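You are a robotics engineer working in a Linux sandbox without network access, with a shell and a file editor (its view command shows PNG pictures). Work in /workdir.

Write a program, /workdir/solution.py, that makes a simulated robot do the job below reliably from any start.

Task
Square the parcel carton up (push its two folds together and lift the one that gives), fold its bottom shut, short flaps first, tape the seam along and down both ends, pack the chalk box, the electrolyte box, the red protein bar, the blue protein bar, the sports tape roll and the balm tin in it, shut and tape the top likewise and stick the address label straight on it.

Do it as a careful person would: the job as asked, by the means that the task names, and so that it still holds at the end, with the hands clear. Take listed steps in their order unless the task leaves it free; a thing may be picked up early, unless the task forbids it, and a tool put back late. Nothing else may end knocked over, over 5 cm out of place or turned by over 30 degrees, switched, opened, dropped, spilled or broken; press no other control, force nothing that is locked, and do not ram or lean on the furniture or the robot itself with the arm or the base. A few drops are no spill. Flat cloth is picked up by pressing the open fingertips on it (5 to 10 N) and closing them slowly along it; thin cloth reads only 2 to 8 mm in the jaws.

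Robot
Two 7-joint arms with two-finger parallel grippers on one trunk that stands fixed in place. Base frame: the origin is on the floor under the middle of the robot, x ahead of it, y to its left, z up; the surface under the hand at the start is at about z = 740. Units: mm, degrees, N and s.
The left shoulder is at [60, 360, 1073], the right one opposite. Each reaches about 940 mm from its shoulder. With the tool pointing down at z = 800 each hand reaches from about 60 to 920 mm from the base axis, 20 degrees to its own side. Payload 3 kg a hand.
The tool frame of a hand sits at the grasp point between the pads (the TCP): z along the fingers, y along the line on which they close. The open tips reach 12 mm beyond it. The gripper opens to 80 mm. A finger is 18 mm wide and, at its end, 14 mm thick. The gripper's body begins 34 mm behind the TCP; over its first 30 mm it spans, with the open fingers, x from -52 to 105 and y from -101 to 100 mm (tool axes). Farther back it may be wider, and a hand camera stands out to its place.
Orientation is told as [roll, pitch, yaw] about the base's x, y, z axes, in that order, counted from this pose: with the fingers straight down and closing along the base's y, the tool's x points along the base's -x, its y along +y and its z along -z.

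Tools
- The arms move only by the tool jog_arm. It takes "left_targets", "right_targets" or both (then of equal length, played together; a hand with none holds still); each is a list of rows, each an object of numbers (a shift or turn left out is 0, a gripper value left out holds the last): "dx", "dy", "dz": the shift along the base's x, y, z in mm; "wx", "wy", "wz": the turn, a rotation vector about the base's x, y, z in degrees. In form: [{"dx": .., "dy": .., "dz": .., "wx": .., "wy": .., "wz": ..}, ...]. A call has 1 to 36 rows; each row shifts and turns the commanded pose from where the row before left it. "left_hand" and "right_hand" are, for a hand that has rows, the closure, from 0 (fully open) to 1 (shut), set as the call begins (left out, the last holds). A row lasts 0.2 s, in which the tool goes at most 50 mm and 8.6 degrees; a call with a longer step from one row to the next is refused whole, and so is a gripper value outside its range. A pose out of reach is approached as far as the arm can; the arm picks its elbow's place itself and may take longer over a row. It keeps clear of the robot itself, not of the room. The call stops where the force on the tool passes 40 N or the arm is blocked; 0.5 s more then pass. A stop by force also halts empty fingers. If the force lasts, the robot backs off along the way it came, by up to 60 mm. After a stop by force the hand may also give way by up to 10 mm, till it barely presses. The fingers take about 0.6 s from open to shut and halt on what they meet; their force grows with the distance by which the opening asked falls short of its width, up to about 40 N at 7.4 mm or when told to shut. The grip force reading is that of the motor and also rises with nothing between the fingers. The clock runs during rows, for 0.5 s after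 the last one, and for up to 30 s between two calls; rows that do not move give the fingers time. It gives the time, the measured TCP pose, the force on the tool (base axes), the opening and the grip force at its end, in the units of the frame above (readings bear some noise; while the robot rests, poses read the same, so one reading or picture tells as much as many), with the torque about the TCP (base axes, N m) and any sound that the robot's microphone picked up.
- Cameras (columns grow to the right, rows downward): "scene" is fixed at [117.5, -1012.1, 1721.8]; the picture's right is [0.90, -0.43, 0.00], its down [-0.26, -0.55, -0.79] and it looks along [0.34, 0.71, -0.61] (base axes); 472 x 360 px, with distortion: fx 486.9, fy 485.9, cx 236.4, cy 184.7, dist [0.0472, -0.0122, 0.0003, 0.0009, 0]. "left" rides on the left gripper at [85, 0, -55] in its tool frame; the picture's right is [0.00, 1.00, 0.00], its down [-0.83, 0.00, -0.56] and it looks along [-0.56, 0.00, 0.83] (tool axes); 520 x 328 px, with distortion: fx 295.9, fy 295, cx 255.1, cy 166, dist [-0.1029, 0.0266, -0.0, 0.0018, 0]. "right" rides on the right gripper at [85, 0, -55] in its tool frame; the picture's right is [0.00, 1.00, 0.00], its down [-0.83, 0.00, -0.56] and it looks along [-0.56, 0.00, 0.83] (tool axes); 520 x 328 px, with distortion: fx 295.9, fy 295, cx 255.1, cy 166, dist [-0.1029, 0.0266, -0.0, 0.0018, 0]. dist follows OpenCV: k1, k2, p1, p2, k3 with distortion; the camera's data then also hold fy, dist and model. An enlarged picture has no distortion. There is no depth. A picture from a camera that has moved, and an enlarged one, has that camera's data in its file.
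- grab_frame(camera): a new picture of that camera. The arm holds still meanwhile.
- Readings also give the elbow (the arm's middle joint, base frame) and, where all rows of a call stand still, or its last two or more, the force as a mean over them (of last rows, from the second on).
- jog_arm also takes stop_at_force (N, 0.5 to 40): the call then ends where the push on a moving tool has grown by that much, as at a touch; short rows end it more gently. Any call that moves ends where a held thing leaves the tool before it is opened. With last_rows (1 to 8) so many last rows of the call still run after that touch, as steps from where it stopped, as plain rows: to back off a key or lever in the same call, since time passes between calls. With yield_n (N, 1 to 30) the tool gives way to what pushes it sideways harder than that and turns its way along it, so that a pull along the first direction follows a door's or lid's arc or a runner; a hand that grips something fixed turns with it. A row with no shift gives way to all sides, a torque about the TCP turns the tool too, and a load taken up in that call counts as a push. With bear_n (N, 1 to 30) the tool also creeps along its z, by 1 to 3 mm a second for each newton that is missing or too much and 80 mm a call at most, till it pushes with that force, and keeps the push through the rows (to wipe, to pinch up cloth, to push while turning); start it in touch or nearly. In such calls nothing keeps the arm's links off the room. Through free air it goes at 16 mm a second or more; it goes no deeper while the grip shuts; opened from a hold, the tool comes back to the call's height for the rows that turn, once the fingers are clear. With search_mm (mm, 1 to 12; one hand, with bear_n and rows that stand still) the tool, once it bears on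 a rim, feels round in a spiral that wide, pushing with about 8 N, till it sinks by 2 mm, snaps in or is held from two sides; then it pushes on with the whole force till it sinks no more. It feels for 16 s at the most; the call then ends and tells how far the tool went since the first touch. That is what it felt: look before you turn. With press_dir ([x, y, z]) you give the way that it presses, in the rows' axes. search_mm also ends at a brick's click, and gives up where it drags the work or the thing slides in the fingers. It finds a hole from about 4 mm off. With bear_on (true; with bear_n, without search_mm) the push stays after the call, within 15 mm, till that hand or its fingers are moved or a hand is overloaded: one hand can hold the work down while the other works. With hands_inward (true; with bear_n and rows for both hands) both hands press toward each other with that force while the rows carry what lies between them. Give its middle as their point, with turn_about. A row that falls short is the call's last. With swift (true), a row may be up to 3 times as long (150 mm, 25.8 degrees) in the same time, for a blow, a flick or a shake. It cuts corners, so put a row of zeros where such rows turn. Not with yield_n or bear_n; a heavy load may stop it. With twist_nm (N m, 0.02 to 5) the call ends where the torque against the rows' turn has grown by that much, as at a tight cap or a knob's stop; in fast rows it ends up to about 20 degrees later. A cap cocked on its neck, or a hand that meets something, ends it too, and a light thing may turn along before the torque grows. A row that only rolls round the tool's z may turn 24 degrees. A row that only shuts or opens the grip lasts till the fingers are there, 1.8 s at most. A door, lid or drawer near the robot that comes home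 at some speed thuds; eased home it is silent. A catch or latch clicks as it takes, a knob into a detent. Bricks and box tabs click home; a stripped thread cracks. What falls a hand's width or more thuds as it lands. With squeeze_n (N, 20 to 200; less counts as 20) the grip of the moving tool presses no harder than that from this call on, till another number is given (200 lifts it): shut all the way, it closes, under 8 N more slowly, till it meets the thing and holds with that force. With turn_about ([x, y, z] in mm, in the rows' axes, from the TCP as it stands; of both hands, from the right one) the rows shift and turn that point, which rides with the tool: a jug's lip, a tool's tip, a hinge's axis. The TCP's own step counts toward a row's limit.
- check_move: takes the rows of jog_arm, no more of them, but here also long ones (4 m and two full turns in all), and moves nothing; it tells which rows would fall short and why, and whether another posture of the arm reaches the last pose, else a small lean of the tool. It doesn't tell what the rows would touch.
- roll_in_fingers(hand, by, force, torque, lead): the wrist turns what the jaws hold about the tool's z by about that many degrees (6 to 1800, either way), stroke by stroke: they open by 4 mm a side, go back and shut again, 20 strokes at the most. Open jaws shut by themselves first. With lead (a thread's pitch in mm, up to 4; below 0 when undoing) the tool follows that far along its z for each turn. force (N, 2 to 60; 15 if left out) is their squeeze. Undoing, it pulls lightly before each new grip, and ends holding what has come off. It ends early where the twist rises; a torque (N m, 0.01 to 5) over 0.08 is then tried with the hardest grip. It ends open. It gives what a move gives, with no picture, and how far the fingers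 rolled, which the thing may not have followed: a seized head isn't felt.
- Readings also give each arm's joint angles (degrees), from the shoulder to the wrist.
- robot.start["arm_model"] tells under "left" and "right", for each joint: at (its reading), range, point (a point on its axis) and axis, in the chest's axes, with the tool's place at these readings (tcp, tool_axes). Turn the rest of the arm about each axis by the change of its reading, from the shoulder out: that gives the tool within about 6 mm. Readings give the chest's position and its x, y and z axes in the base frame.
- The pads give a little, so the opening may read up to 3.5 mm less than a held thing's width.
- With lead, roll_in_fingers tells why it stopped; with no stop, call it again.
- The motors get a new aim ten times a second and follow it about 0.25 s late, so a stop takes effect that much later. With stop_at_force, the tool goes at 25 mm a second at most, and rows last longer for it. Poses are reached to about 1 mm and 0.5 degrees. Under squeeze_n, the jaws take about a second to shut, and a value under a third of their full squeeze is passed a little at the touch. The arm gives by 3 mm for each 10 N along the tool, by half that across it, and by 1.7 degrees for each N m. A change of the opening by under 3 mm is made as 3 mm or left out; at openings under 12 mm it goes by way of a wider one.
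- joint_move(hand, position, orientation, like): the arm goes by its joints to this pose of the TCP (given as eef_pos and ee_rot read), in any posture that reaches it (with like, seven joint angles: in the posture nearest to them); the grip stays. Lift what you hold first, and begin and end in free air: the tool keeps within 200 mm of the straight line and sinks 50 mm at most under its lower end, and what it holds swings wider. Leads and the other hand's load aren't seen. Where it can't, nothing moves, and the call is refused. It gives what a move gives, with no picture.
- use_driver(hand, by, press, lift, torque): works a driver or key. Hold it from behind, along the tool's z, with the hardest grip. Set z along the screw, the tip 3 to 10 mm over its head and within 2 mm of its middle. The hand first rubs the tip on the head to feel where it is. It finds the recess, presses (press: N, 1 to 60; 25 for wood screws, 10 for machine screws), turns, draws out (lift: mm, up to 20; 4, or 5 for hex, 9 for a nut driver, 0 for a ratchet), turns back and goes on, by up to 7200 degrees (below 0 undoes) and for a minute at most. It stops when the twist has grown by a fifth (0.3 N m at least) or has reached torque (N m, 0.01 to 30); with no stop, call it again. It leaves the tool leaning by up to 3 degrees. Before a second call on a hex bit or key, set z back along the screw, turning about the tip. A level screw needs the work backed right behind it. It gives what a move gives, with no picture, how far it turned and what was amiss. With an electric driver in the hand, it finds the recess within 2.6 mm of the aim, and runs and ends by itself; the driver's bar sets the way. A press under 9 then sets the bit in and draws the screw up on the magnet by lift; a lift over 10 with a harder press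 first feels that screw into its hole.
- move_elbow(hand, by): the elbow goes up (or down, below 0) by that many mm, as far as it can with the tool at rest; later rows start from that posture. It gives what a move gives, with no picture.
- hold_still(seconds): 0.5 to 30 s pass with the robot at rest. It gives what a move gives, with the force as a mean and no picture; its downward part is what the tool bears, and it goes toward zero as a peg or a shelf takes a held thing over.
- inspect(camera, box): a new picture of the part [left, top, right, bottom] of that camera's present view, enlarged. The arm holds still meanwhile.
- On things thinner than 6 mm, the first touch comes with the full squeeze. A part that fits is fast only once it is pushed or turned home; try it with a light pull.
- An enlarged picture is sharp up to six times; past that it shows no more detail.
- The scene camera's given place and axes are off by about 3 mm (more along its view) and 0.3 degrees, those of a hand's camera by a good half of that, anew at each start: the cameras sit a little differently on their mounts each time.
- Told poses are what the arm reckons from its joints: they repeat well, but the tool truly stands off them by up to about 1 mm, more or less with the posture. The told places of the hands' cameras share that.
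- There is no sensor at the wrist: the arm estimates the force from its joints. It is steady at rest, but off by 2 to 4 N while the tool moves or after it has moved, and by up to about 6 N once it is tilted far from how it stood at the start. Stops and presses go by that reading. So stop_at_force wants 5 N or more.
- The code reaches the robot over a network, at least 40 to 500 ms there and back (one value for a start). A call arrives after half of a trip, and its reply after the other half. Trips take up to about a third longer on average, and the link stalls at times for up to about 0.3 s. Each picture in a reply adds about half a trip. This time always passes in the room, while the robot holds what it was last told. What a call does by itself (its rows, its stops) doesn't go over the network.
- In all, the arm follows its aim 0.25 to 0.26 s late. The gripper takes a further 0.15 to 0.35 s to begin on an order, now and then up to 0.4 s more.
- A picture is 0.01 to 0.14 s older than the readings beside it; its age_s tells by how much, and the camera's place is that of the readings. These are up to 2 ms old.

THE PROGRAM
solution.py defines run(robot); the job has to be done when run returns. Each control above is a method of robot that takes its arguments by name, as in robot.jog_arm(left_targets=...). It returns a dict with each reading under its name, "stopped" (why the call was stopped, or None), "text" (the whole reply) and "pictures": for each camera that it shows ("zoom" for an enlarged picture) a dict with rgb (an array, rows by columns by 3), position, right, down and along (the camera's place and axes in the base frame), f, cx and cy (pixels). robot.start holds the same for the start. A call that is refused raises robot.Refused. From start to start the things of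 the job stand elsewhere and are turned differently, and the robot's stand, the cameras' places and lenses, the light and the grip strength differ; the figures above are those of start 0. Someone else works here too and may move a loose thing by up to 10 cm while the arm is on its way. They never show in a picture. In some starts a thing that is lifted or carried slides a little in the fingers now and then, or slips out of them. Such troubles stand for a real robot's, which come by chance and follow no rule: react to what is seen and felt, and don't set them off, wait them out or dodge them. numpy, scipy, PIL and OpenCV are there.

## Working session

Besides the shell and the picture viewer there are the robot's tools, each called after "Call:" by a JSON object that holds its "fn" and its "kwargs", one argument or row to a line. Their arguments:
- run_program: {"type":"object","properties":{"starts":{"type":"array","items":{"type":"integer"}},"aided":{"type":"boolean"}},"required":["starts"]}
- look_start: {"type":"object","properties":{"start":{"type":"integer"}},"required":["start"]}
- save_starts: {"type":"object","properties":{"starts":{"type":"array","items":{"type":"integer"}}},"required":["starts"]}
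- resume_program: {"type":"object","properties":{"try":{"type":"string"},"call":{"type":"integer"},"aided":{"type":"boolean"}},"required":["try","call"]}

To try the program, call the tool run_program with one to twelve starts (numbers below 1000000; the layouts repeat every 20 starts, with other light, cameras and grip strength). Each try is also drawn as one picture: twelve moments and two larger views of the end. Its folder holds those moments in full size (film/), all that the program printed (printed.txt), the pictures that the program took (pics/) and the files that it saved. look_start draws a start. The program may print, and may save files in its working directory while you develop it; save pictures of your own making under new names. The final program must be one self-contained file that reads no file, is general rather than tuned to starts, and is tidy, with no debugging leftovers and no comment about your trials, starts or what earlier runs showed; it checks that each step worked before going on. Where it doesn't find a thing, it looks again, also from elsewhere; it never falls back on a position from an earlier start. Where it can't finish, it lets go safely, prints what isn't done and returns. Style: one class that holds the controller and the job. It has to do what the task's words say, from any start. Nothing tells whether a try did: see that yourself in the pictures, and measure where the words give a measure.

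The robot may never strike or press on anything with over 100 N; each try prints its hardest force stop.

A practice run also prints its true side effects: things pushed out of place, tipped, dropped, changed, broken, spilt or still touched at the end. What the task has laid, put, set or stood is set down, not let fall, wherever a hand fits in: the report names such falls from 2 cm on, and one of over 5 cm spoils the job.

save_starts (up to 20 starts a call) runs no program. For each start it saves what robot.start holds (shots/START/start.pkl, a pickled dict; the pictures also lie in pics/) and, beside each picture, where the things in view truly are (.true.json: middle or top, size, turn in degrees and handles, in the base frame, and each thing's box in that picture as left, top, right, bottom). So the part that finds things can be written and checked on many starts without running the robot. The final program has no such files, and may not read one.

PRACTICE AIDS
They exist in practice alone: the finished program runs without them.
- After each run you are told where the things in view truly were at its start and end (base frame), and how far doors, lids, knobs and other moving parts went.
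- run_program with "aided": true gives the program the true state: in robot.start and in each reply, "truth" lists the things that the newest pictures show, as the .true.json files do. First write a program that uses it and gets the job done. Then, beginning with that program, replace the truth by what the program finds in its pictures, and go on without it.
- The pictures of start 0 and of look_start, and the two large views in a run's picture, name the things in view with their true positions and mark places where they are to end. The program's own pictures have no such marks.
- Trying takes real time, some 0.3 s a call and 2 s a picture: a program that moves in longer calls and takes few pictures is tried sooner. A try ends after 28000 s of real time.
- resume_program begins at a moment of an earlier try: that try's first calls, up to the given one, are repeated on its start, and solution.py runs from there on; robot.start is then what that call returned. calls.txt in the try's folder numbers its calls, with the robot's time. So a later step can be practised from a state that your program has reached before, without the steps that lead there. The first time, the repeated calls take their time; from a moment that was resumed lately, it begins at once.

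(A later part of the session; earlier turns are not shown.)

View /workdir/chk/ends.png

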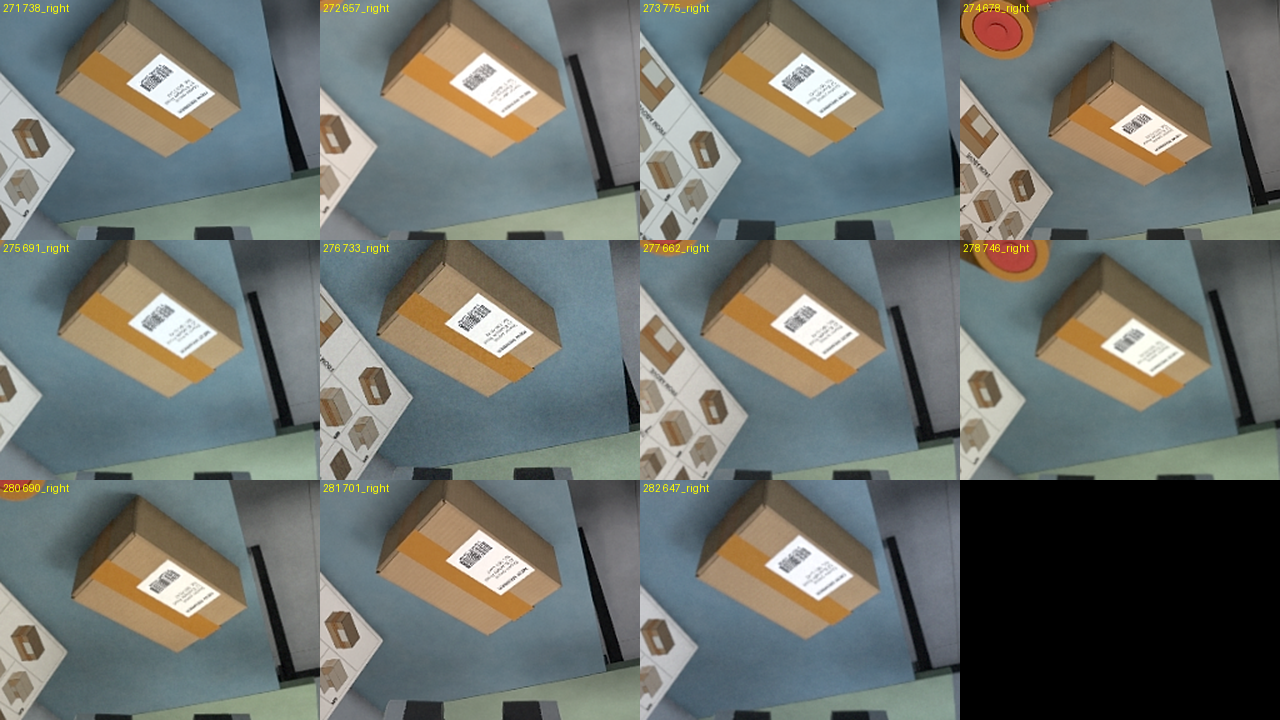

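View /workdir/chk/insides.png

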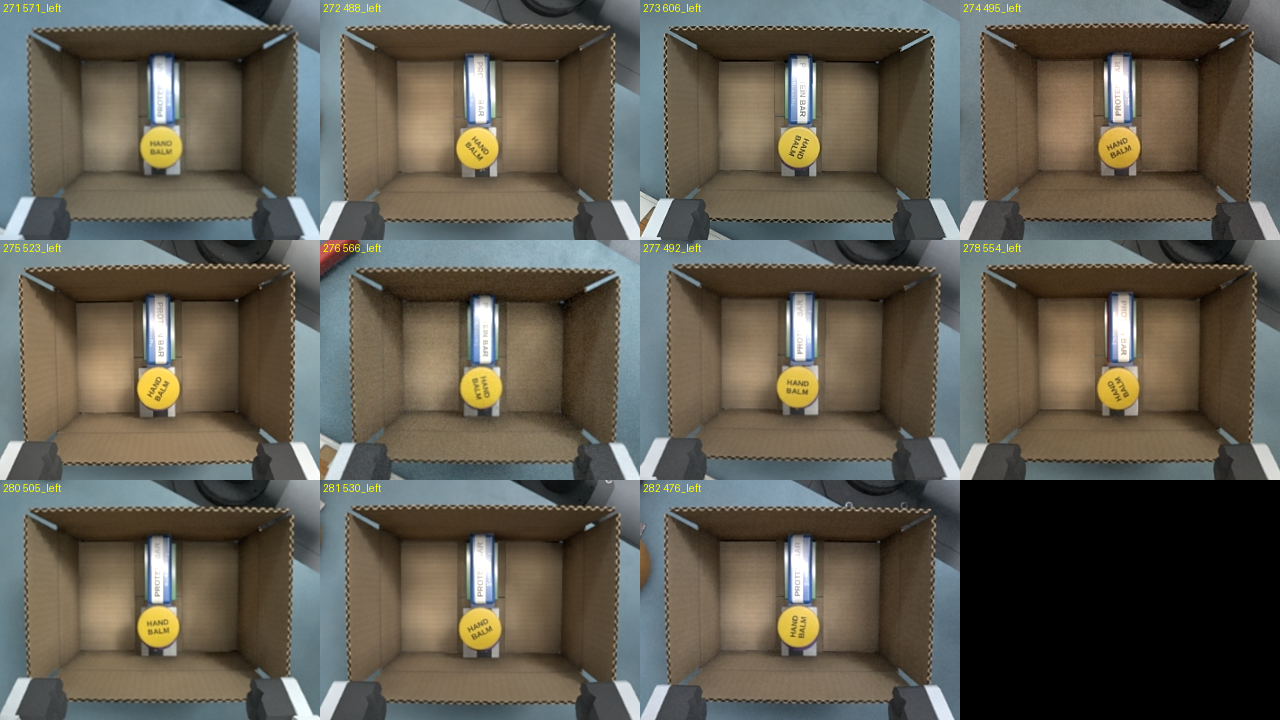

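```bash
cd /workdir && sed -n 330,680p src/d_job.py
```

```text
            matches.append(nearby)
        if matches:
            _, self.poses[name], self.things[name] = max(matches, key=lambda m: m[0] + 0.06 * (m[2] is forms[0]))
            self.fallen.discard(name)
        return bool(matches)

    def find(self, name, *hands, rigid=True):
        """Looks for a thing from where these hands are, and if need be with the last of them from elsewhere."""
        if name not in self.fallen and self.sight(name, [self.look(h) for h in hands], rigid):
            return
        hand = hands[-1]
        side = 1 if hand == "left" else -1
        spots = [self.place(name)[0]] if name in self.poses else []
        for spot in spots + [vec(x, y * side, TABLE) for y in (330, 100, 520, -80) for x in (680, 450, 820)]:
            if self.plan(hand, [overlook(spot)])[0] > 8:
                self.swing(hand, [overlook(spot)])
                if self.sight(name, [self.look(hand)], rigid):
                    return
        raise Trouble(f"the {name} is not to be found")

    def is_at(self, name, pose):
        return abs(self.poses[name] - pose)[:3].max() < 12

    def sightings(self, name, *hands):
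        """Gives a thing's place, to go toward, again and again till a look from there shows that it has stayed."""
        for _ in range(5):
            before = self.poses[name]
            yield self.place(name)
            self.find(name, *hands)
            if self.is_at(name, before):
                yield self.place(name)
                return
        raise Trouble(f"the {name} does not stay in one place")

    def approach(self, hand, name, grasp):
        """Brings a hand close over a thing and gives its grip; begins anew if the thing moves.

        grasp() picks the grip and the poses that are to follow it.
        """
        for trust in (False, True, True):
            for _ in self.sightings(name, hand):
                seat, (grip, *onward) = self.poses[name], grasp()
                self.swing(hand, [self.raised(hand, grip, h) for h in (130, 45, 0)] + onward)
            self.move(**{hand: shifted(grip, Z * 45)}, stop_at_force=14)
            if (self.sight(name, [self.look(hand)]) or trust) and self.is_at(name, seat):
                return moved(grip, seat, self.poses[name])
            self.move(**{hand: self.raised(hand, grip, 130)})
        raise Trouble(f"the {name} does not stay in one place")

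    def watch(self):
        """Has both hands stand back and look at the carton; gives the numbers of its shape."""
        self.park(*HANDS)
        self.find("carton", *HANDS, rigid=False)
        return self.poses["carton"][3:]

    def survey(self):
        """Looks the table over, calibrates the hands' cameras, finds all things and chooses where to work."""
        shots = {h: [] for h in HANDS}
        for spots in SURVEY:
            self.move(**{h: viewpoint(vec(*spot, TABLE), X, np.interp(spot[0], [450, 900], [5, 25]), 560)
                         for h, spot in zip(HANDS, spots)}, jaws=dict(left=80, right=80))
            for h in HANDS:
                shots[h].append((self.snap(h), self.pose(h)))
        self.cameras = {h: calibrate([picture for picture, _ in shots[h]]) for h in HANDS}
        views = [sort_colours(picture, self.cameras[h], pose, 80) for h in HANDS for picture, pose in shots[h]]
        for name in ("carton", "tape gun", "leaflet", "label", *reversed(ITEMS)):
            if not self.sight(name, views) and name != "leaflet":
                self.find(name, "left" if name in ITEMS else "right")
        self.corners = table_corners(views)
        self.fence()
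        self.choose_site()

    def fence(self):
        """Notes what bounds the table: the wall behind all things, and the benches next door with what is on them."""
        self.poses["wall"] = vec(max(self.corners[1, 0], *[pose[0] + 150 for pose in self.poses.values()]), 0, 90)
        self.poses["right bench"] = vec(0, self.corners[0, 1] - 30, 0)
        self.poses["left bench"] = vec(0, self.corners[1, 1] + 100, 180)

    # ---- after a fall ----

    def recover(self, name):
        """Finds a thing that has slipped out of a hand and, if it has landed badly, lays it right."""
        if self.things[name].shape is not THINGS[name].shape:
            self.fallen.add(name)
        for _ in range(7):
            unseen = name in self.fallen
            if unseen:
                hand = self.hand_for(name)
                self.set_jaws(hand, 80)
                self.find(name, hand)
            grip = self.propped_grip() if unseen and name == "tape gun" else None
            if grip:
                self.lift_gun_off(grip)
            elif self.things[name].shape not in (THINGS[name].shape, OVERTURNED.shape):
                if not (self.make_way(name) or self.move_gun_off(name)):
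                    self.topple(self.hand_for(name), name)
            elif name == "tape gun" and self.gun_access(self.poses[name]) < -4:
                self.free_gun()
            elif self.things[name] is OVERTURNED:
                self.flip_gun()
            else:
                return
            self.fallen.add(name)
        raise Trouble(f"the {name} does not come to lie the right way")

    def hand_for(self, name):
        """The hand that is to handle a thing."""
        if name not in ITEMS:
            return "right"
        self.pack_with(reaching_hand(self.poses[name]) if name in self.poses else "left")
        return self.packing

    def pack_with(self, hand):
        if hand != self.packing:
            self.park(self.packing)
        self.packing = hand

    def topple(self, hand, name):
        """Pinches a thing that stands on its edge by its top, and tilts it as far as the table lets the hand go."""
        def way(side, camera_behind):
            foot = centre + along * ahead + across * side * half + Z * 4
            arc = [(foot + turn @ (Z * (height + 2) - across * side * half), turn @ lean(along, 0, camera_behind))
                   for turn in (rot(along, side * angle) for angle in range(0, 71, 2))]
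            arc = [pose for pose in arc if (pose[0] + hull(2 * half) @ pose[1].T)[:, 2].min() > TABLE + 2.5]
            return [self.raised(hand, arc[0], 130), shifted(arc[0], -Z * 4), *arc[::-4][::-1],
                    shifted(arc[-1], -40 * arc[-1][1][:, 2])]

        def merit(how):
            landing = placed(np.vstack(thing.shape()) * (1, 1, 0.1), self.poses[name]) + across * how[0] * height
            right_way = 8 * how[0] * ((thing is NOSE_DOWN) - (thing is ON_EDGE or thing is TIN_ON_RIM))
            return (min(20, self.plan(hand, way(*how))[0]) + min(10, self.hand_room(hand, way(*how)[-2], 60, name))
                    + min(10, self.room(landing, name).min(), (landing[:, :2] - self.corners[0]).min()) + right_way)

        thing = self.things[name]
        ahead, _, _, half, _, height, _ = thing.bodies[0]
        self.set_jaws(hand, 2 * half + 30)
        for centre, along, across in self.sightings(name, hand):
            poses = way(*max([(side, behind) for side in (1, -1) for behind in (True, False)], key=merit))
            room = self.hand_room(hand, poses[1], 2 * half + 30, name)
            if room < 0 and thing is ON_EDGE:
                return self.tip_gun()
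            if room < -12:
                if name in ITEMS and self.rake(name, -60):
                    return
                raise Trouble(f"the hand has no room at the {name}")
            self.swing(hand, poses)
        self.move(**{hand: shifted(poses[1], Z * 30)}, stop_at_force=14)
        self.move(**{hand: poses[1]}, step=8, stop_at_force=14)
        if self.set_jaws(hand, 0, 7, squeeze_n=20) < 10:
            seat = self.poses[name]
            self.move(**{hand: poses[0]}, jaws={hand: 2 * half + 30})
            self.find(name, hand)
            if self.is_at(name, seat):      # so it does not stand on its edge after all
                self.things[name] = THINGS[name]
            raise Trouble(f"the {name} is not in the fingers")
        self.trace("pinched")
        self.move(**{hand: poses[2:-1]}, step=10, turn=4, stop_at_force=20, may_stop=True)
        self.trace("tilted")
        self.set_jaws(hand, self.opening(hand) + 18, squeeze_n=200)
        self.move(**{hand: poses[-1]}, step=5)
        self.nudge(hand, Z * 60)
        self.trace("toppled")

    def propped_grip(self):
        """Looks at the fallen gun from several sides; if it is propped up, gives a grip on its handle that has room."""
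        seen = placed(self.things["tape gun"].shape()[-1], self.poses["tape gun"])
        views = [self.look("right")]
        for side in (60, -60):
            stand = viewpoint(seen.mean(0), level(side), 25, 450)
            if self.plan("right", [stand])[0] > 8:
                self.swing("right", [stand])
                views.append(self.look("right"))
        guesses = [vec(*seen.mean(0)[:2], self.poses["tape gun"][2], height, pitch)
                   for height, pitch in ((30, 0), (40, -20), (60, 10), (90, 10), (125, 25), (165, 50))]
        fits = [fit(views, HANDLE, guess) for guess in guesses]
        quality, (x, y, yaw, height, pitch) = max(fits, key=lambda m: m[0] * (abs(m[1] - guesses[0])[2::2].max() < 80))
        axes = rot(Z, yaw) @ rot(Y, pitch)
        grip = vec(x, y, TABLE + height) + axes @ (38, 0, 3), axes @ GUN_TOOL
        slope = 50 if self.things["tape gun"] is NOSE_DOWN else 0
        propped = abs(TABLE + height - seen[:, 2].mean()) > 22 or abs(pitch - slope) > 10
        self.trace("handle q%.2f %s views %d propped %d room %d plan %d" % (quality, np.round([x, y, yaw, height, pitch]), len(views), propped, self.hand_room("right", grip, 70, "tape gun"), self.plan("right", [grip])[0]), None)
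        if propped and quality > 0.6 and len(views) > 1 and self.hand_room("right", grip, 70, "tape gun") > -8:
            return grip
        return None

    def lift_gun_off(self, grip):
        """Lifts the gun off what props it up and sets it down where it was; if on edge, then so that it tips over."""
        above = [self.raised("right", grip, height) for height in (130, 45)]
        self.set_jaws("right", 70)
        self.swing("right", [*above, grip])
        self.move(right=[above[1], grip], step=10, stop_at_force=14)
        width = self.set_jaws("right", 0, 7, squeeze_n=200)
        self.fallen.add("tape gun")
        self.trace("gripped")
        if not 15 < width < 45:
            raise Trouble("the tape gun is not in the fingers")
        self.move(right=above[1], step=6)
        width, seat = self.opening("right"), self.gun_seat
        lower, roll = (Z * 19, 35) if width > 28 else (-Z * 3, 0)
        self.trace("off")
        self.loads["right"] = Load(
            "tape gun", seat, (placed(GUN_GRIP + lower, seat), rot(Z, seat[2]) @ rot(X, roll) @ GUN_TOOL),
            np.vstack([(GUN_HULL - GUN_GRIP) @ rot(X, turn) for turn in range(0, 360, 90)]) @ GUN_TOOL, width)
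        del self.poses["tape gun"]
        self.move(right=above[0], step=20)
        self.put_back("right")
        self.trace("set down")

    def gun_access(self, pose):
        """The room that the right hand has at the gun's handle, among the other things and within the arm's reach."""
        room, grip = self.gun_grip(pose)
        if self.things["tape gun"] is OVERTURNED:
            grip = by_the_end(pose, True)
            room = min(6, self.hand_room("right", grip, 60, "tape gun"))
        reach = np.linalg.norm((grip[0] - 210 * grip[1][:, 2] - self.arms["right"].points[0])[:2])
        return min(room, (reach - 240) / 3, (700 - reach) / 3)

    def free_gun(self, bonus=lambda pose: 0):
        """Presses on the gun over its roll and slides it to where the hand can take it; bonus() favours poses."""
        def merit(shift):
            points = placed(GUN_HULL * (1, side, 1), pose) + np.linspace(0.4, 1, 4)[:, None, None] * shift
            return (self.gun_access(pose + shift) + bonus(pose + shift) - 0.03 * np.linalg.norm(shift)
                    + min(10, self.room(points, "tape gun").min(), (points[-1, :12, :2] - self.corners[0]).min()))

        pose, side = self.poses["tape gun"], -1 if self.things["tape gun"] is OVERTURNED else 1
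        self.drag_gun((35, 3 + 5 * side, 58), [lean(level(a), tilt) for a in range(0, 360, 30) for tilt in (0, 25)],
                      max((level(a) * d for a in range(0, 360, 20) for d in range(30, 301, 30)), key=merit))

    def tip_gun(self):
        """Draws the standing gun by the top of its roll away from what leaves no room to pinch it; it may tip over."""
        def room(away):
            landing = centre + along * 35 + away * 80 + Z * 30
            return min(self.room(landing, "tape gun"), (landing[:2] - self.corners[0]).min() + 20)

        centre, along, across = self.place("tape gun")
        away = max((across, -across), key=room)
        if room(away) < 45:
            raise Trouble("the tape gun has no room to lie down")
        tools = [lean(-away, tilt, behind) for tilt in (12, 25, 38) for behind in (True, False)]
        self.drag_gun((35, 0, 105), tools, away * 75)

    def drag_gun(self, spot, tools, shift):
        """Presses on a spot of the gun, with the handiest of these tool axes, and draws it along."""
        def ease(press):
            way = [press, shifted(press, shift)]
            return (min(15, self.plan("right", way)[0], *[self.hand_room("right", at, 10, "tape gun") for at in way])
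                    - 30 * press[1][2, 2])

        presses = [touching(placed(spot, self.poses["tape gun"]), Z, tool) for tool in tools]
        self.set_jaws("right", 10)
        self.drag("right", "tape gun", max(presses, key=ease), shift)

    def flip_gun(self):
        """Lifts the overturned gun by the end of its handle, so that it hangs, and lays it down on its other side."""
        def landing(at):
            return (min(15, self.room(placed(GUN_LANDING, at), "tape gun").min(), self.gun_grip(at)[0] + 9)
                    - 0.05 * abs(at - self.gun_seat).sum())

        def way(behind, sense):
            pose = self.poses["tape gun"]
            grip = by_the_end(pose, behind)
            foot, u = placed((153, -17.5, 0), seat), level(seat[2])
            arc = [(foot - u * 288 * cos(a) + Z * (288 * sin(a) + 29 * cos(a) + max(0, a - 70)),
                    lean(u, 25, not behind)) for a in range(90, -1, -15)]
            halfway = level(pose[2] + (seat[2] - pose[2] + 180) % 360 / 2 - 180 * sense)
            hanging = [self.raised("right", grip, 350), shifted(arc[0], Z * 70)]
            return [grip, shifted(grip, Z * 45), hanging[0],
                    ((hanging[0][0] + hanging[1][0]) / 2, lean(halfway, 0, behind)), hanging[1], *arc]

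        def grasp():
            how[:] = max([(behind, sense) for behind in (True, False) for sense in (0, 1)],
                         key=lambda choice: self.plan("right", way(*choice))[0])
            return way(*how)

        seat = max((self.gun_seat + (x, y, turn) for x in (0, 40, -40) for y in range(-80, 81, 20)
                    for turn in range(-45, 46, 15)), key=landing)
        self.trace("landing %s %d, was %d" % (seat.round(), landing(seat), landing(self.gun_seat)), None)
        how = []
        self.set_jaws("right", 60)
        self.move(right=self.approach("right", "tape gun", grasp), step=10, stop_at_force=14)
        if not 15 < self.set_jaws("right", 0, 7, squeeze_n=20) < 28:
            raise Trouble("the tape gun is not in the fingers")
        self.fallen.add("tape gun")
        self.move(right=way(*how)[1:3], step=15)
        self.trace("hangs")
        self.move(right=way(*how)[3:6], step=20, turn=5)
        self.trace("turned")
        self.move(right=way(*how)[6:-2], step=12)
        self.move(right=way(*how)[-2:], step=6, stop_at_force=15, may_stop=True)
        self.trace("laid")
        self.poses["tape gun"] = seat
        self.set_jaws("right", 60, squeeze_n=200)
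        self.nudge("right", Z * 60)

    # ---- making room ----

    def choose_site(self):
        """Picks the place for the carton that suits the arms best and has the least in its way."""
        sites = np.array([(x, y, TABLE) for x in range(440, 620, 5) for y in range(-130, 100, 5)])
        room = self.room(sites[:, None] + WORK_ROOM @ rot(Z, SEAM).T, "carton", "tape gun", *ITEMS).min(1)
        loose = sum(np.interp(leeway(name, self.poses[name], sites), [-1, 0, 12], [-weight, -3, 0])
                    for name, weight in {"tape gun": 16, **dict.fromkeys(ITEMS, 8)}.items())
        x, y = sites.T[:2]
        reach = np.min([x - 475, y + 45, 0.35 * (x - 520) - 18 - y, 600 - x - 0.5 * y, x - self.corners[0, 0] - 140], 0)
        score = (4 * room.clip(None, 4) + room.clip(None, 15) + loose + 4 * reach.clip(None, 0)
                 - 0.002 * ((sites - BEST_SITE) ** 2).sum(1))
        self.site = sites[np.argmax(score)]
        self.trace("site %s room %d reach %d" % (self.site[:2], room[np.argmax(score)], reach[np.argmax(score)]))

    def make_room(self):
        for name in ("tape gun", *ITEMS):
            self.set_aside(name)

    def set_aside(self, name):
        """Moves a thing, if it lies in the way of the work."""
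        self.recover(name)
        if leeway(name, self.poses[name], self.site[None])[0] < 0:
            if name in ITEMS:
                self.pick(name)
            else:
                self.take_gun()
            self.put_aside(self.packing if name in ITEMS else "right")
            self.trace("aside %s %s" % (name, self.poses[name].round()))

    def put_aside(self, hand):
        self.put_back(hand, self.free_spot(hand))

    def free_spot(self, hand):
        """The best pose for the thing that a hand carries: on the table, out of the way and within easy reach."""
        load, base = self.loads[hand], self.arms[hand].points[0]
        outline = (self.outline(hand) @ load.grip[1].T + load.grip[0] - (*load.seat[:2], TABLE)) @ rot(Z, load.seat[2])

        def merit(spot):
            points = placed(outline, spot)
            own = points[-len(load.points):, :2]
            room = min(self.room(points).min(), leeway(load.name, spot, self.site[None])[0],
                       (own - self.corners[0]).min() + 15, (self.corners[1] - own).min(), 35)
            reach = np.linalg.norm((points[0] - base)[:2])
            return room + 3 * min(room, 10) - 0.001 * (reach - 500) ** 2 - 0.05 * abs(spot[2] - load.seat[2])

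        def ease(spot):
            grip = moved(load.grip, load.seat, spot)
            return merit(spot) + 2 * min(15, self.plan(hand, [self.raised(hand, grip, 140), grip])[0])

        spots = [vec(x, base[1] + y, load.seat[2] + turn) for x in range(340, 860, 20) for y in range(-240, 241, 20)
                 for turn in ((0,) if load.name in ITEMS else (-60, -30, 0, 30))]
        best = max(sorted(spots, key=merit)[-12:], key=ease)
        self.trace("spot %.0f %.0f" % (merit(best), ease(best) - merit(best)), None)
        return best

    # ---- erecting the carton ----
```

```bash
cd /workdir; sed -n 300,378p src/c_see.py
```

```text
    "carton": FLAT,
    "tape gun": Thing(lambda: [disc(75, 53, 54, (35, 8.5)), block(130, 21, 12, 46, (-87, -17.5))],
                      weights(-0.5, red=1), (["red"], 53, 3000, 9000), [(-35, -8, 0)],
                      [(-88, -17.5, 65, 11, 0, 46, 0), (35, 8.5, 0, 0, 55, 56, 0), (135, -42, 8, 8, 12, 55, 0)],
                      0.2, 0.85),
    "label": Thing(lambda: [block(114, 76, 75, 75)], weights(-1, white=1, grey=-0.1), (["white"], 75, 3000, 12000),
                   [(0, 0, 0)], [(26, 0, 59, 60, 0, 75, 0), (0, 0, 57, 38, 0, 75, 0)], 0.05, 0.9),
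    "leaflet": Thing(lambda: [np.vstack([block(0, 420, 0, 0, (-96, 0)), block(0, 420, 265, 265)])],
                     weights(0, white=1, card=0.5, orange=0.5), (["white"], 0, 15000, 1e6), [(0, 0, 0)],
                     [(0, 0, 96, 215, 0, 265, 0.36)], 0, 0.92),
    **{name: item(it) for name, it in ITEMS.items()},
    "left bench": barrier(170), "right bench": barrier(170), "wall": barrier(2000)}

OVERTURNED = fallen_gun(
    block(110, 21, 12, 46, (-98, 17.5)), [(x, -y, *size) for x, y, *size in THINGS["tape gun"].bodies], 0.58,
    (block(110, 36, 57, 57, (30, 2)), "grey", "white"), (block(44, 14, 50, 50, (35, -48)), "orange", "red", "card"))
ON_EDGE = fallen_gun(
    block(126, 34, 10, 32, (-88, 0)), [(35, 0, 55, 28, 0, 105, 0), (0, 0, 155, 28, 0, 60, 0)], 0.76,
    (block(70, 36, 90, 90, (35, 0)), "orange"), (block(30, 30, 105, 105, (35, 0)), "orange", "card"))
NOSE_DOWN = fallen_gun(
    block(126, 34, 7, 28, (-88, 0)) @ rot(Y, 50).T + Z * 87,
    [(-68, 0, 25, 28, 0, 200, 0), (25, 0, 118, 28, 0, 125, 0)], 0.76, (block(70, 36, 60, 60, (85, 0)), "orange"))
UPTURNED_TIN = THINGS["balm tin"]._replace(weights=weights(-1, white=1, grey=1, yellow=1, black=0), least=0.8,
                                           patch=(["white", "grey"], 22, 1000, 4000))
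TIN_ON_RIM = item(ITEMS["balm tin"], True)._replace(
    weights=weights(-1, yellow=1, white=1, grey=1, card=0, black=0), patch=(["yellow"], 26, 120, 6000),
    starts=around(0, -5), least=0.55, marks=[(block(30, 8, 48, 48, (0, 6)), "white", "grey")])
FORMS = {   # how a thing may lie after a fall; the first is the right way
    "tape gun": [THINGS["tape gun"]._replace(starts=around(35, 8.5) + around(-10, 0), least=0.75),
                 OVERTURNED, ON_EDGE, NOSE_DOWN],
    **{name: [THINGS[name], item(it, True)] for name, it in ITEMS.items()}}
FORMS["balm tin"] += [TIN_ON_RIM, UPTURNED_TIN]
HANDLE = ON_EDGE._replace(shape=lambda height, pitch: [block(126, 28, -14, 14) @ rot(Y, pitch).T + Z * height])
HELD_GUN = THINGS["tape gun"]._replace(shape=lambda sag: [part - Z * sag for part in THINGS["tape gun"].shape()])
STUCK_LABEL = THINGS["label"]._replace(shape=lambda: [block(114, 76, UPRIGHT, UPRIGHT)])

SURVEY = [((480, 400), (480, -400)), ((760, 380), (740, -80)), ((700, 60), (700, -460))]   # for each hand to look at
SHOULDERS = dict(left=vec(60, 360, 1073), right=vec(60, -360, 1073))
BEST_SITE = vec(520, -20, TABLE)
OUTLINE = np.vstack([block(246, width, 0, 0) for width in (177, 90, 0)] + [block(120, 177, 0, 0)])
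WORK_ROOM = np.vstack([   # the outermost places of the carton and of the hands at work on it, in its axes
    block(364, 132, 0, 0), block(310, 166, 0, 0), block(250, 196, 0, 0), block(120, 196, 0, 0),
    *[block(60, width, 42, 42, (-200, 0)) for width in (60, 140, 210)],
    [(-262, -88, 55), (-275, 112, 65), (-387, -95, 111), (-376, -148, 217), (-251, -189, 182), (-175, -189, 160),
     (-124, -189, 207), (48, -206, 113)]])
SEAM = 117                          # the heading of the seam that suits both arms
RAKES = [   # the ways to lean the hand, from a stroke's heading
    (180, 30, False), (180, 22, True), (90, 22, True), (-90, 22, True), (90, 52, False), (-90, 52, False)]


def reaching_hand(pose):
    """The hand that takes an item at a pose: the left one, as far to the right as it reaches with ease."""
    return "right" if pose[1] < np.interp(pose[0], (600, 750), (-150, 0)) else "left"


def grips(name, pose):
    """The ways to take an item at a pose by its narrow sides."""
    it = ITEMS[name]
    ways = [level(pose[2] + turn) for turn in range(0, 360, 180 if it.length > it.width else 30)]
    middle = vec(*pose[:2], TABLE + max(it.height - 4, 17))
    return [(middle - toward * (it.middle - it.reach), lean(toward, it.tilt)) for toward in ways]


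def by_the_end(pose, camera_behind):
    """The grip on the end of the overturned gun's handle."""
    return placed((-135, 17.5, 29), pose), lean(level(pose[2]), 25, camera_behind)


def leeway(name, pose, sites, seam=SEAM, work=WORK_ROOM, form=OPEN[UPRIGHT]):
    """How far a thing at a pose keeps from the work at each site, and the hand that takes it from the carton there."""
    hand = placed(GUN_HAND, pose)
    if name in ITEMS:
        middle, shoulder = placed(Z * 20, pose), SHOULDERS[reaching_hand(pose)]
        leaning = lean(unit((middle - shoulder) * (1, 1, 0)), 20)
        hand = np.vstack([placed(disc(190, 60, 60)[:18], pose),
                          *[wrist((middle, tool), shoulder) for tool in (DOWN, leaning)]])
    hand = hand - sites[:, None] * (1, 1, 0)
    return np.minimum(distance(sites[:, None] + work @ rot(Z, seam).T, THINGS[name].bodies, pose).min(1) - 5,
                      distance(hand, form.bodies, (0, 0, seam)).min(1) - 5)
```

```bash
cd /workdir && sed -n 1,330p src/d_job.py
```

```text
class Packer:
    """Drives the robot through the job."""

    def __init__(self, robot):
        self.robot = robot
        self.last = robot.start
        chest = np.array(self.last["chest position"], float)
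        self.arms = {h: read_arm(self.last["arm_model"][h], chest) for h in HANDS}
        self.aim = {h: self.pose(h) for h in HANDS}         # where each hand was last told to go
        self.loads = {}                                     # what each hand carries
        self.packing = "left"                               # the hand that handles the items at present
        self.dropped = set()                                # the items that may have got into the carton
        self.fallen = set()                                 # what has slipped out and has not been seen since
        self.cameras = {}
        self.things = dict(THINGS)
        self.poses = {}                                     # where each thing on the table was seen last
        self.site = BEST_SITE                               # where the carton is worked on
        self.corners = None                                 # of the table
        self.gun_home = None                                # where the gun belongs, while it is away from there
        self.gun_seat = None                                # where it was lifted last
        self.taped = False                                  # whether a strip is laid and has yet to be checked

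    def steps(self):
        return [("find the things", self.survey),
                ("make room", self.make_room),
                ("open the carton", self.open_up),
                ("square it", self.square_up),
                ("fold the bottom shut", partial(self.fold, ON_LEGS)),
                ("tape the bottom", partial(self.seal, ON_LEGS)),
                ("keep the room free", self.make_room),
                ("turn the carton over", self.turn_over),
                *[("pack the " + name, partial(self.pack, name)) for name in ITEMS],
                ("fold the top shut", partial(self.fold, UPRIGHT)),
                ("tape the top", partial(self.seal, UPRIGHT)),
                ("take the label", self.take_label),
                ("stick the label on", self.stick_label),
                ("put the tape gun back", self.return_gun)]

    def run(self):
        steps = self.steps()
        for k, (what, step) in enumerate(steps):
            self.trace("== " + what)
            for tries_left in reversed(range(6)):
                try:
                    for hand in HANDS:
                        self.unload(hand)
                    step()
                    break
                except Exception as why:                    # whatever goes wrong, the hands have to get clear
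                    print(f"Trouble in trying to {what}: {why}")
                    self.trouble()
                    self.get_clear(not tries_left)
            else:
                return print("Not done: " + ", ".join(what for what, _ in steps[k:]) + ".")
        print("The parcel is packed, taped and labelled.")

    def get_clear(self, for_good):
        """Draws the hands back and sets their loads down, so that a step can begin anew or the work can end.

        The left hand goes last, since it may hold the carton against the pull of the tape.
        """
        unload = partial(self.unload, for_good=for_good)
        for clear, hand in [(self.back_off, "right"), (unload, "right"), (self.back_off, "left"), (unload, "left"),
                            (self.park, "right"), (self.park, "left")]:
            try:
                clear(hand)
            except (Trouble, self.robot.Refused) as why:
                print(f"The {hand} hand does not get clear: {why}")

    def unload(self, hand, for_good=False):
        """Sets down what a hand still carries; the label stays in it as long as the work goes on."""
        if self.holds(hand) and (for_good or self.loads[hand].name != "label"):
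            self.put_back(hand)

    # ---- moving ----

    def pose(self, hand):
        turn = Rotation.from_euler("xyz", self.last[hand + "_ee_rot"], degrees=True)
        return np.array(self.last[hand + "_eef_pos"], float), turn.as_matrix() @ DOWN

    def opening(self, hand):
        return float(self.last[hand + "_opening"])

    def joints(self, hand):
        return np.radians(self.last[hand + "_joint angles"])

    def move(self, step=45, turn=8, jaws=None, may_stop=False, **options):
        """Takes the hands through lists of poses together; jaws gives openings in mm. Tells why it stopped, if so."""
        ways = {h: options.pop(h) for h in HANDS if h in options}
        ways = {h: way if isinstance(way, list) else [way] for h, way in ways.items()}
        paths = {h: [self.aim[h]] for h in ways}
        for k in range(max(map(len, ways.values()))):
            goals = {h: way[min(k, len(way) - 1)] for h, way in ways.items()}
            n = max(between(paths[h][-1], goals[h], step, turn) for h in ways)
            for h in ways:
                paths[h] += blend(paths[h][-1], goals[h], n)
        for h, opening in (jaws or {}).items():
            options[h + "_hand"] = float(np.clip(1 - opening / 80, 0, 1))
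        for k in range(0, len(next(iter(paths.values()))) - 1, 36):
            for h, path in paths.items():
                options[h + "_targets"] = [self.row(a, b) for a, b in zip(path[k:k + 36], path[k + 1:k + 37])]
            self.last = self.robot.jog_arm(**options)
            short = [line for line in self.last["text"].splitlines() if "out of reach" in line or "would meet" in line]
            why = self.last["stopped"] or "".join(short)
            if why:
                self.aim.update({h: self.pose(h) for h in ways})
                if may_stop:
                    return why
                raise Trouble(why)
        self.aim.update({h: path[-1] for h, path in paths.items()})
        return None

    @staticmethod
    def row(a, b):
        turn = Rotation.from_matrix(b[1] @ a[1].T).as_rotvec(degrees=True)
        return dict(zip(("dx", "dy", "dz", "wx", "wy", "wz"), map(float, np.r_[b[0] - a[0], turn])))

    def nudge(self, hand, by, **options):
        return self.move(**{hand: shifted(self.aim[hand], by)}, **options)

    def set_jaws(self, hand, opening, rows=4, **options):
        """Opens or shuts the jaws, waits for them and gives their opening."""
        self.move(**{hand: [self.aim[hand]] * rows}, jaws={hand: opening}, **options)
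        return self.opening(hand)

    def wait(self, seconds):
        self.last = self.robot.hold_still(seconds=float(seconds))

    def room(self, points, *ignored):
        """How far points keep from the things on the table."""
        gaps = [distance(points, self.things[name].bodies, pose)
                for name, pose in self.poses.items() if name not in ignored]
        return np.min([np.full(points.shape[:-1], 1e3), *gaps], axis=0)

    def hand_room(self, hand, pose, opening, *ignored):
        points = np.vstack([pose[0] + hull(opening) @ pose[1].T, wrist(pose, self.arms[hand].points[0])])
        return self.room(points, *ignored).min()

    def raised(self, hand, pose, height):
        """A pose that much higher and, where the arm would have to fold tightly, farther from the shoulder."""
        wrist = (pose[0] - 210 * pose[1][:, 2] - self.arms[hand].points[0]) * (1, 1, 0)
        outward = max(0, 360 - np.linalg.norm(wrist)) * np.interp(height, [45, 130], [0, 1])
        return shifted(pose, Z * height + unit(wrist) * outward)

    def other_arm(self, hand):
        return skeleton(self.arms[OTHER[hand]], self.joints(OTHER[hand])[None])[0]

    def plan(self, hand, path, like=None):
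        """The room that an arm has along a path, and the posture to begin it in; like asks for one of that kind."""
        def gap(limbs):
            apart = np.linalg.norm(limbs[:, :, None] - other, axis=3).min((1, 2))
            return np.minimum(apart - 120, self.room(limbs[:, :16]).min(1) - 45)

        other = self.other_arm(hand)[slice(None) if like is None else slice(2, 6)]
        near = self.joints(hand) if like is None else np.radians(like)
        return best_posture(self.arms[hand], path, near, gap, like is not None)

    def outline(self, hand):
        """Points on a hand and on its load, in the tool's axes."""
        return np.vstack([hull(self.opening(hand)), *[self.loads[h].points for h in self.loads if h == hand]])

    def clearance(self, hand, q):
        """How far a hand and its load keep, in each posture, from the things on the table and from the arms."""
        tcp, R = forward(self.arms[hand], q)[:2]
        points = tcp[:, None] + self.outline(hand) @ R.transpose(0, 2, 1)
        limbs = np.vstack([self.other_arm(hand), skeleton(self.arms[hand], q[:1])[0, 2:6]])
        gaps = np.min([points[..., 2] - TABLE - 40, self.room(points), cKDTree(limbs).query(points)[0] - 70], axis=0)
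        return np.minimum(gaps.min(1), self.room(skeleton(self.arms[hand], q)[:, 10:26]).min(1) - 50)

    def detour(self, hand, start, goal):
        """Postures that lead from start to goal, with a bulge where the even way would graze something."""
        arm, rng = self.arms[hand], np.random.default_rng(0)
        wanted = min(35, *self.clearance(hand, np.array([start, goal]))) - 5

        def spare(bulges):
            vias = [np.clip(start + (goal - start) * k + bulges, arm.low + 0.1, arm.high - 0.1) for k in (0.2, 0.8)]
            stops = [start + 0 * bulges, *vias, goal + 0 * bulges]
            q = np.concatenate([np.linspace(a, b, n) for a, b, n in zip(stops, stops[1:], (6, 14, 6))])
            return self.clearance(hand, q.reshape(-1, 7)).reshape(len(q), -1).min(0), np.stack(vias, 1)

        best = np.zeros((1, 7))
        if spare(best)[0][0] > wanted:
            return [goal]
        for spread in (0.3, 0.2, 0.1):
            bulges = np.vstack([best, best + rng.normal(0, spread, (60, 7))])
            room, vias = spare(bulges)
            k = np.argmax(np.minimum(room, wanted) - 15 * np.linalg.norm(bulges, axis=1))
            best = bulges[k:k + 1]
        if room[k] < wanted - 10: self.trace("swing%d" % room[k])
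        if room[k] < min(wanted, 0) - 15:
            raise Trouble(f"the {hand} hand finds no free way")
        return [*vias[k], goal]

    def swing(self, hand, path, like=None, jog=False):
        """Goes through free air to the first pose of a path, in a posture that suits the whole path."""
        if not jog and between(self.aim[hand], path[0], 15, 8) > 1:
            room, posture = self.plan(hand, path, like)
            self.planned(hand, room, path)
            if room < -60:
                raise Trouble(f"the {hand} arm does not reach")
            for stop in self.detour(hand, self.joints(hand), posture):
                self.turn_joints(hand, stop)
        self.move(**{hand: path[0]})

    def turn_joints(self, hand, goal, halvings=3):
        """Moves the joints evenly to a posture; a way that the robot finds too curved is taken in parts."""
        tcp, R = forward(self.arms[hand], goal[None])[:2]
        try:
            self.last = self.robot.joint_move(
                hand=hand, position=tcp[0].tolist(), like=np.degrees(goal).tolist(),
                orientation=Rotation.from_matrix(R[0] @ DOWN).as_euler("xyz", degrees=True).tolist())
        except self.robot.Refused as why:
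            if not halvings:
                raise Trouble(str(why))
            self.turn_joints(hand, (self.joints(hand) + goal) / 2, halvings - 1)
            return self.turn_joints(hand, goal, halvings - 1)
        self.aim[hand] = self.pose(hand)
        if self.last["stopped"]:
            raise Trouble(self.last["stopped"])

    def park(self, *hands):
        """Takes hands aside, to where they watch the carton."""
        for hand in hands:
            side = 1 if hand == "left" else -1
            self.swing(hand, [viewpoint(self.site + Z * 150, level(-70 * side), 48, 560)], PARK_POSTURE)

    def back_off(self, hand):
        """Draws a hand back and up from where it works; what it does not carry, it lets go."""
        self.aim[hand] = self.pose(hand)
        if hand in self.loads:
            self.set_jaws(hand, 0, may_stop=True)
        else:
            self.set_jaws(hand, max(40, self.opening(hand) + 16), squeeze_n=200, may_stop=True)
        if self.aim[hand][0][2] < TABLE + 330:
            self.nudge(hand, -50 * self.aim[hand][1][:, 2] + Z * 10, step=10, may_stop=True)
            self.nudge(hand, Z * 90, step=20, may_stop=True)

    # ---- carrying ----

    def lift(self, hand, name, grip, points, width):
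        """Lifts the thing of this width that a hand has gripped; the points outline it in its own axes."""
        seat = self.poses[name]
        self.loads[hand] = Load(name, seat, grip, (placed(points, seat) - grip[0]) @ grip[1], width)
        if not self.holds(hand):
            raise Trouble(f"the {name} is not in the fingers")
        del self.poses[name]
        self.move(**{hand: shifted(grip, Z * 30)}, step=6)
        self.move(**{hand: [self.raised(hand, grip, h) for h in (60, 150)]}, step=20)

    def holds(self, hand):
        """Tells if a hand has a load; one that has slipped out is to be looked for below the hand."""
        if hand in self.loads and abs(self.opening(hand) - self.loads[hand].width) > 6:
            load = self.loads.pop(hand)
            self.poses[load.name] = load.seat + (self.pose(hand)[0] - load.grip[0]) * (1, 1, 0)
            self.fallen.add(load.name)
        return hand in self.loads

    def release(self, hand, opening):
        self.set_jaws(hand, min(80, opening), squeeze_n=200)
        del self.loads[hand]

    def put_back(self, hand, seat=None):
        """Sets what a hand carries down where it was taken, or else at a pose."""
        load = self.loads[hand]
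        seat = load.seat if seat is None else seat
        grip = moved(load.grip, load.seat, seat)
        self.swing(hand, [self.raised(hand, grip, h) for h in (140, 45, 0)])
        self.move(**{hand: shifted(grip, Z * 60)}, stop_at_force=14)
        self.move(**{hand: shifted(grip, -Z * 2)}, step=3, stop_at_force=12, may_stop=True)
        self.release(hand, load.width + 30)
        self.poses[load.name] = seat
        self.move(**{hand: shifted(grip, Z * 45)}, step=12)
        self.move(**{hand: self.raised(hand, grip, 130)})

    def bear_on(self, hand, touch, goal):
        """Presses a hand's fingertips on a thing, from the pose where they touch it, to slide that toward a goal."""
        self.swing(hand, [shifted(touch, Z * 60), touch, goal])
        self.move(**{hand: shifted(touch, Z * 20)}, stop_at_force=14)
        self.move(**{hand: shifted(touch, Z * 4)}, step=4, stop_at_force=14)
        for _ in range(12):
            self.nudge(hand, -Z * 1.2)
            if self.last[hand + "_wrist_force"][2] > 12:
                self.trace("pressed")
                return
        raise Trouble("the fingertips find no hold")

    def drag(self, hand, name, touch, shift):
        self.bear_on(hand, touch, shifted(touch, shift))
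        self.nudge(hand, shift, step=5)
        self.trace("slid")
        self.nudge(hand, Z * 50, step=10)
        self.poses[name] = self.poses[name] + shift

    def drag_carton(self, along, height, shift):
        centre, length, _ = self.place("carton")
        tool = lean(length * np.sign(-length[1]), 0)
        self.set_jaws("left", 66)
        self.drag("left", "carton", touching(centre + length * along + Z * height, Z, tool), shift)

    # ---- looking ----

    def snap(self, hand):
        return self.robot.grab_frame(camera=hand)["pictures"][hand]

    def look(self, hand):
        return sort_colours(self.snap(hand), self.cameras[hand], self.pose(hand), self.opening(hand))

    def place(self, name):
        """A thing's middle on the table, the direction of its length, and the direction to the right of that."""
        x, y, yaw = self.poses[name][:3]
        return vec(x, y, TABLE), level(yaw), level(yaw - 90)

    def expect(self, thing, *shape, at=None):
        """Notes the form that the carton should have now and, if it was moved, its middle and yaw."""
        pose = self.poses["carton"][:3] if at is None else (*at[0][:2], at[1])
        self.things["carton"], self.poses["carton"] = thing, vec(*pose, *shape)

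    def sight(self, name, views, rigid=True):
        """Looks for a thing in views, first where it was seen last; notes its pose and tells if it was found."""
        forms = FORMS[name] if name in self.fallen else [self.things[name]]
        tracked = name in self.poses and name not in self.fallen
        nearby = (*fit(views, forms[0], self.poses[name], rigid), forms[0]) if tracked else (0, None, forms[0])
        matches = [nearby] if nearby[0] >= forms[0].least else [
            (quality, pose, form) for form in forms for view in views for quality, pose in search(view, form)
            if self.room(sight_line(view, pose), name).min() > 0]
        self.seen(name, matches + [nearby], views)
        matches = [match for match in matches if match[0] >= match[2].least]
        if name in ITEMS and nearby[0] > 0.55 and self.is_at(name, nearby[1]):     # dim in the hand's shadow
            matches.append(nearby)
```

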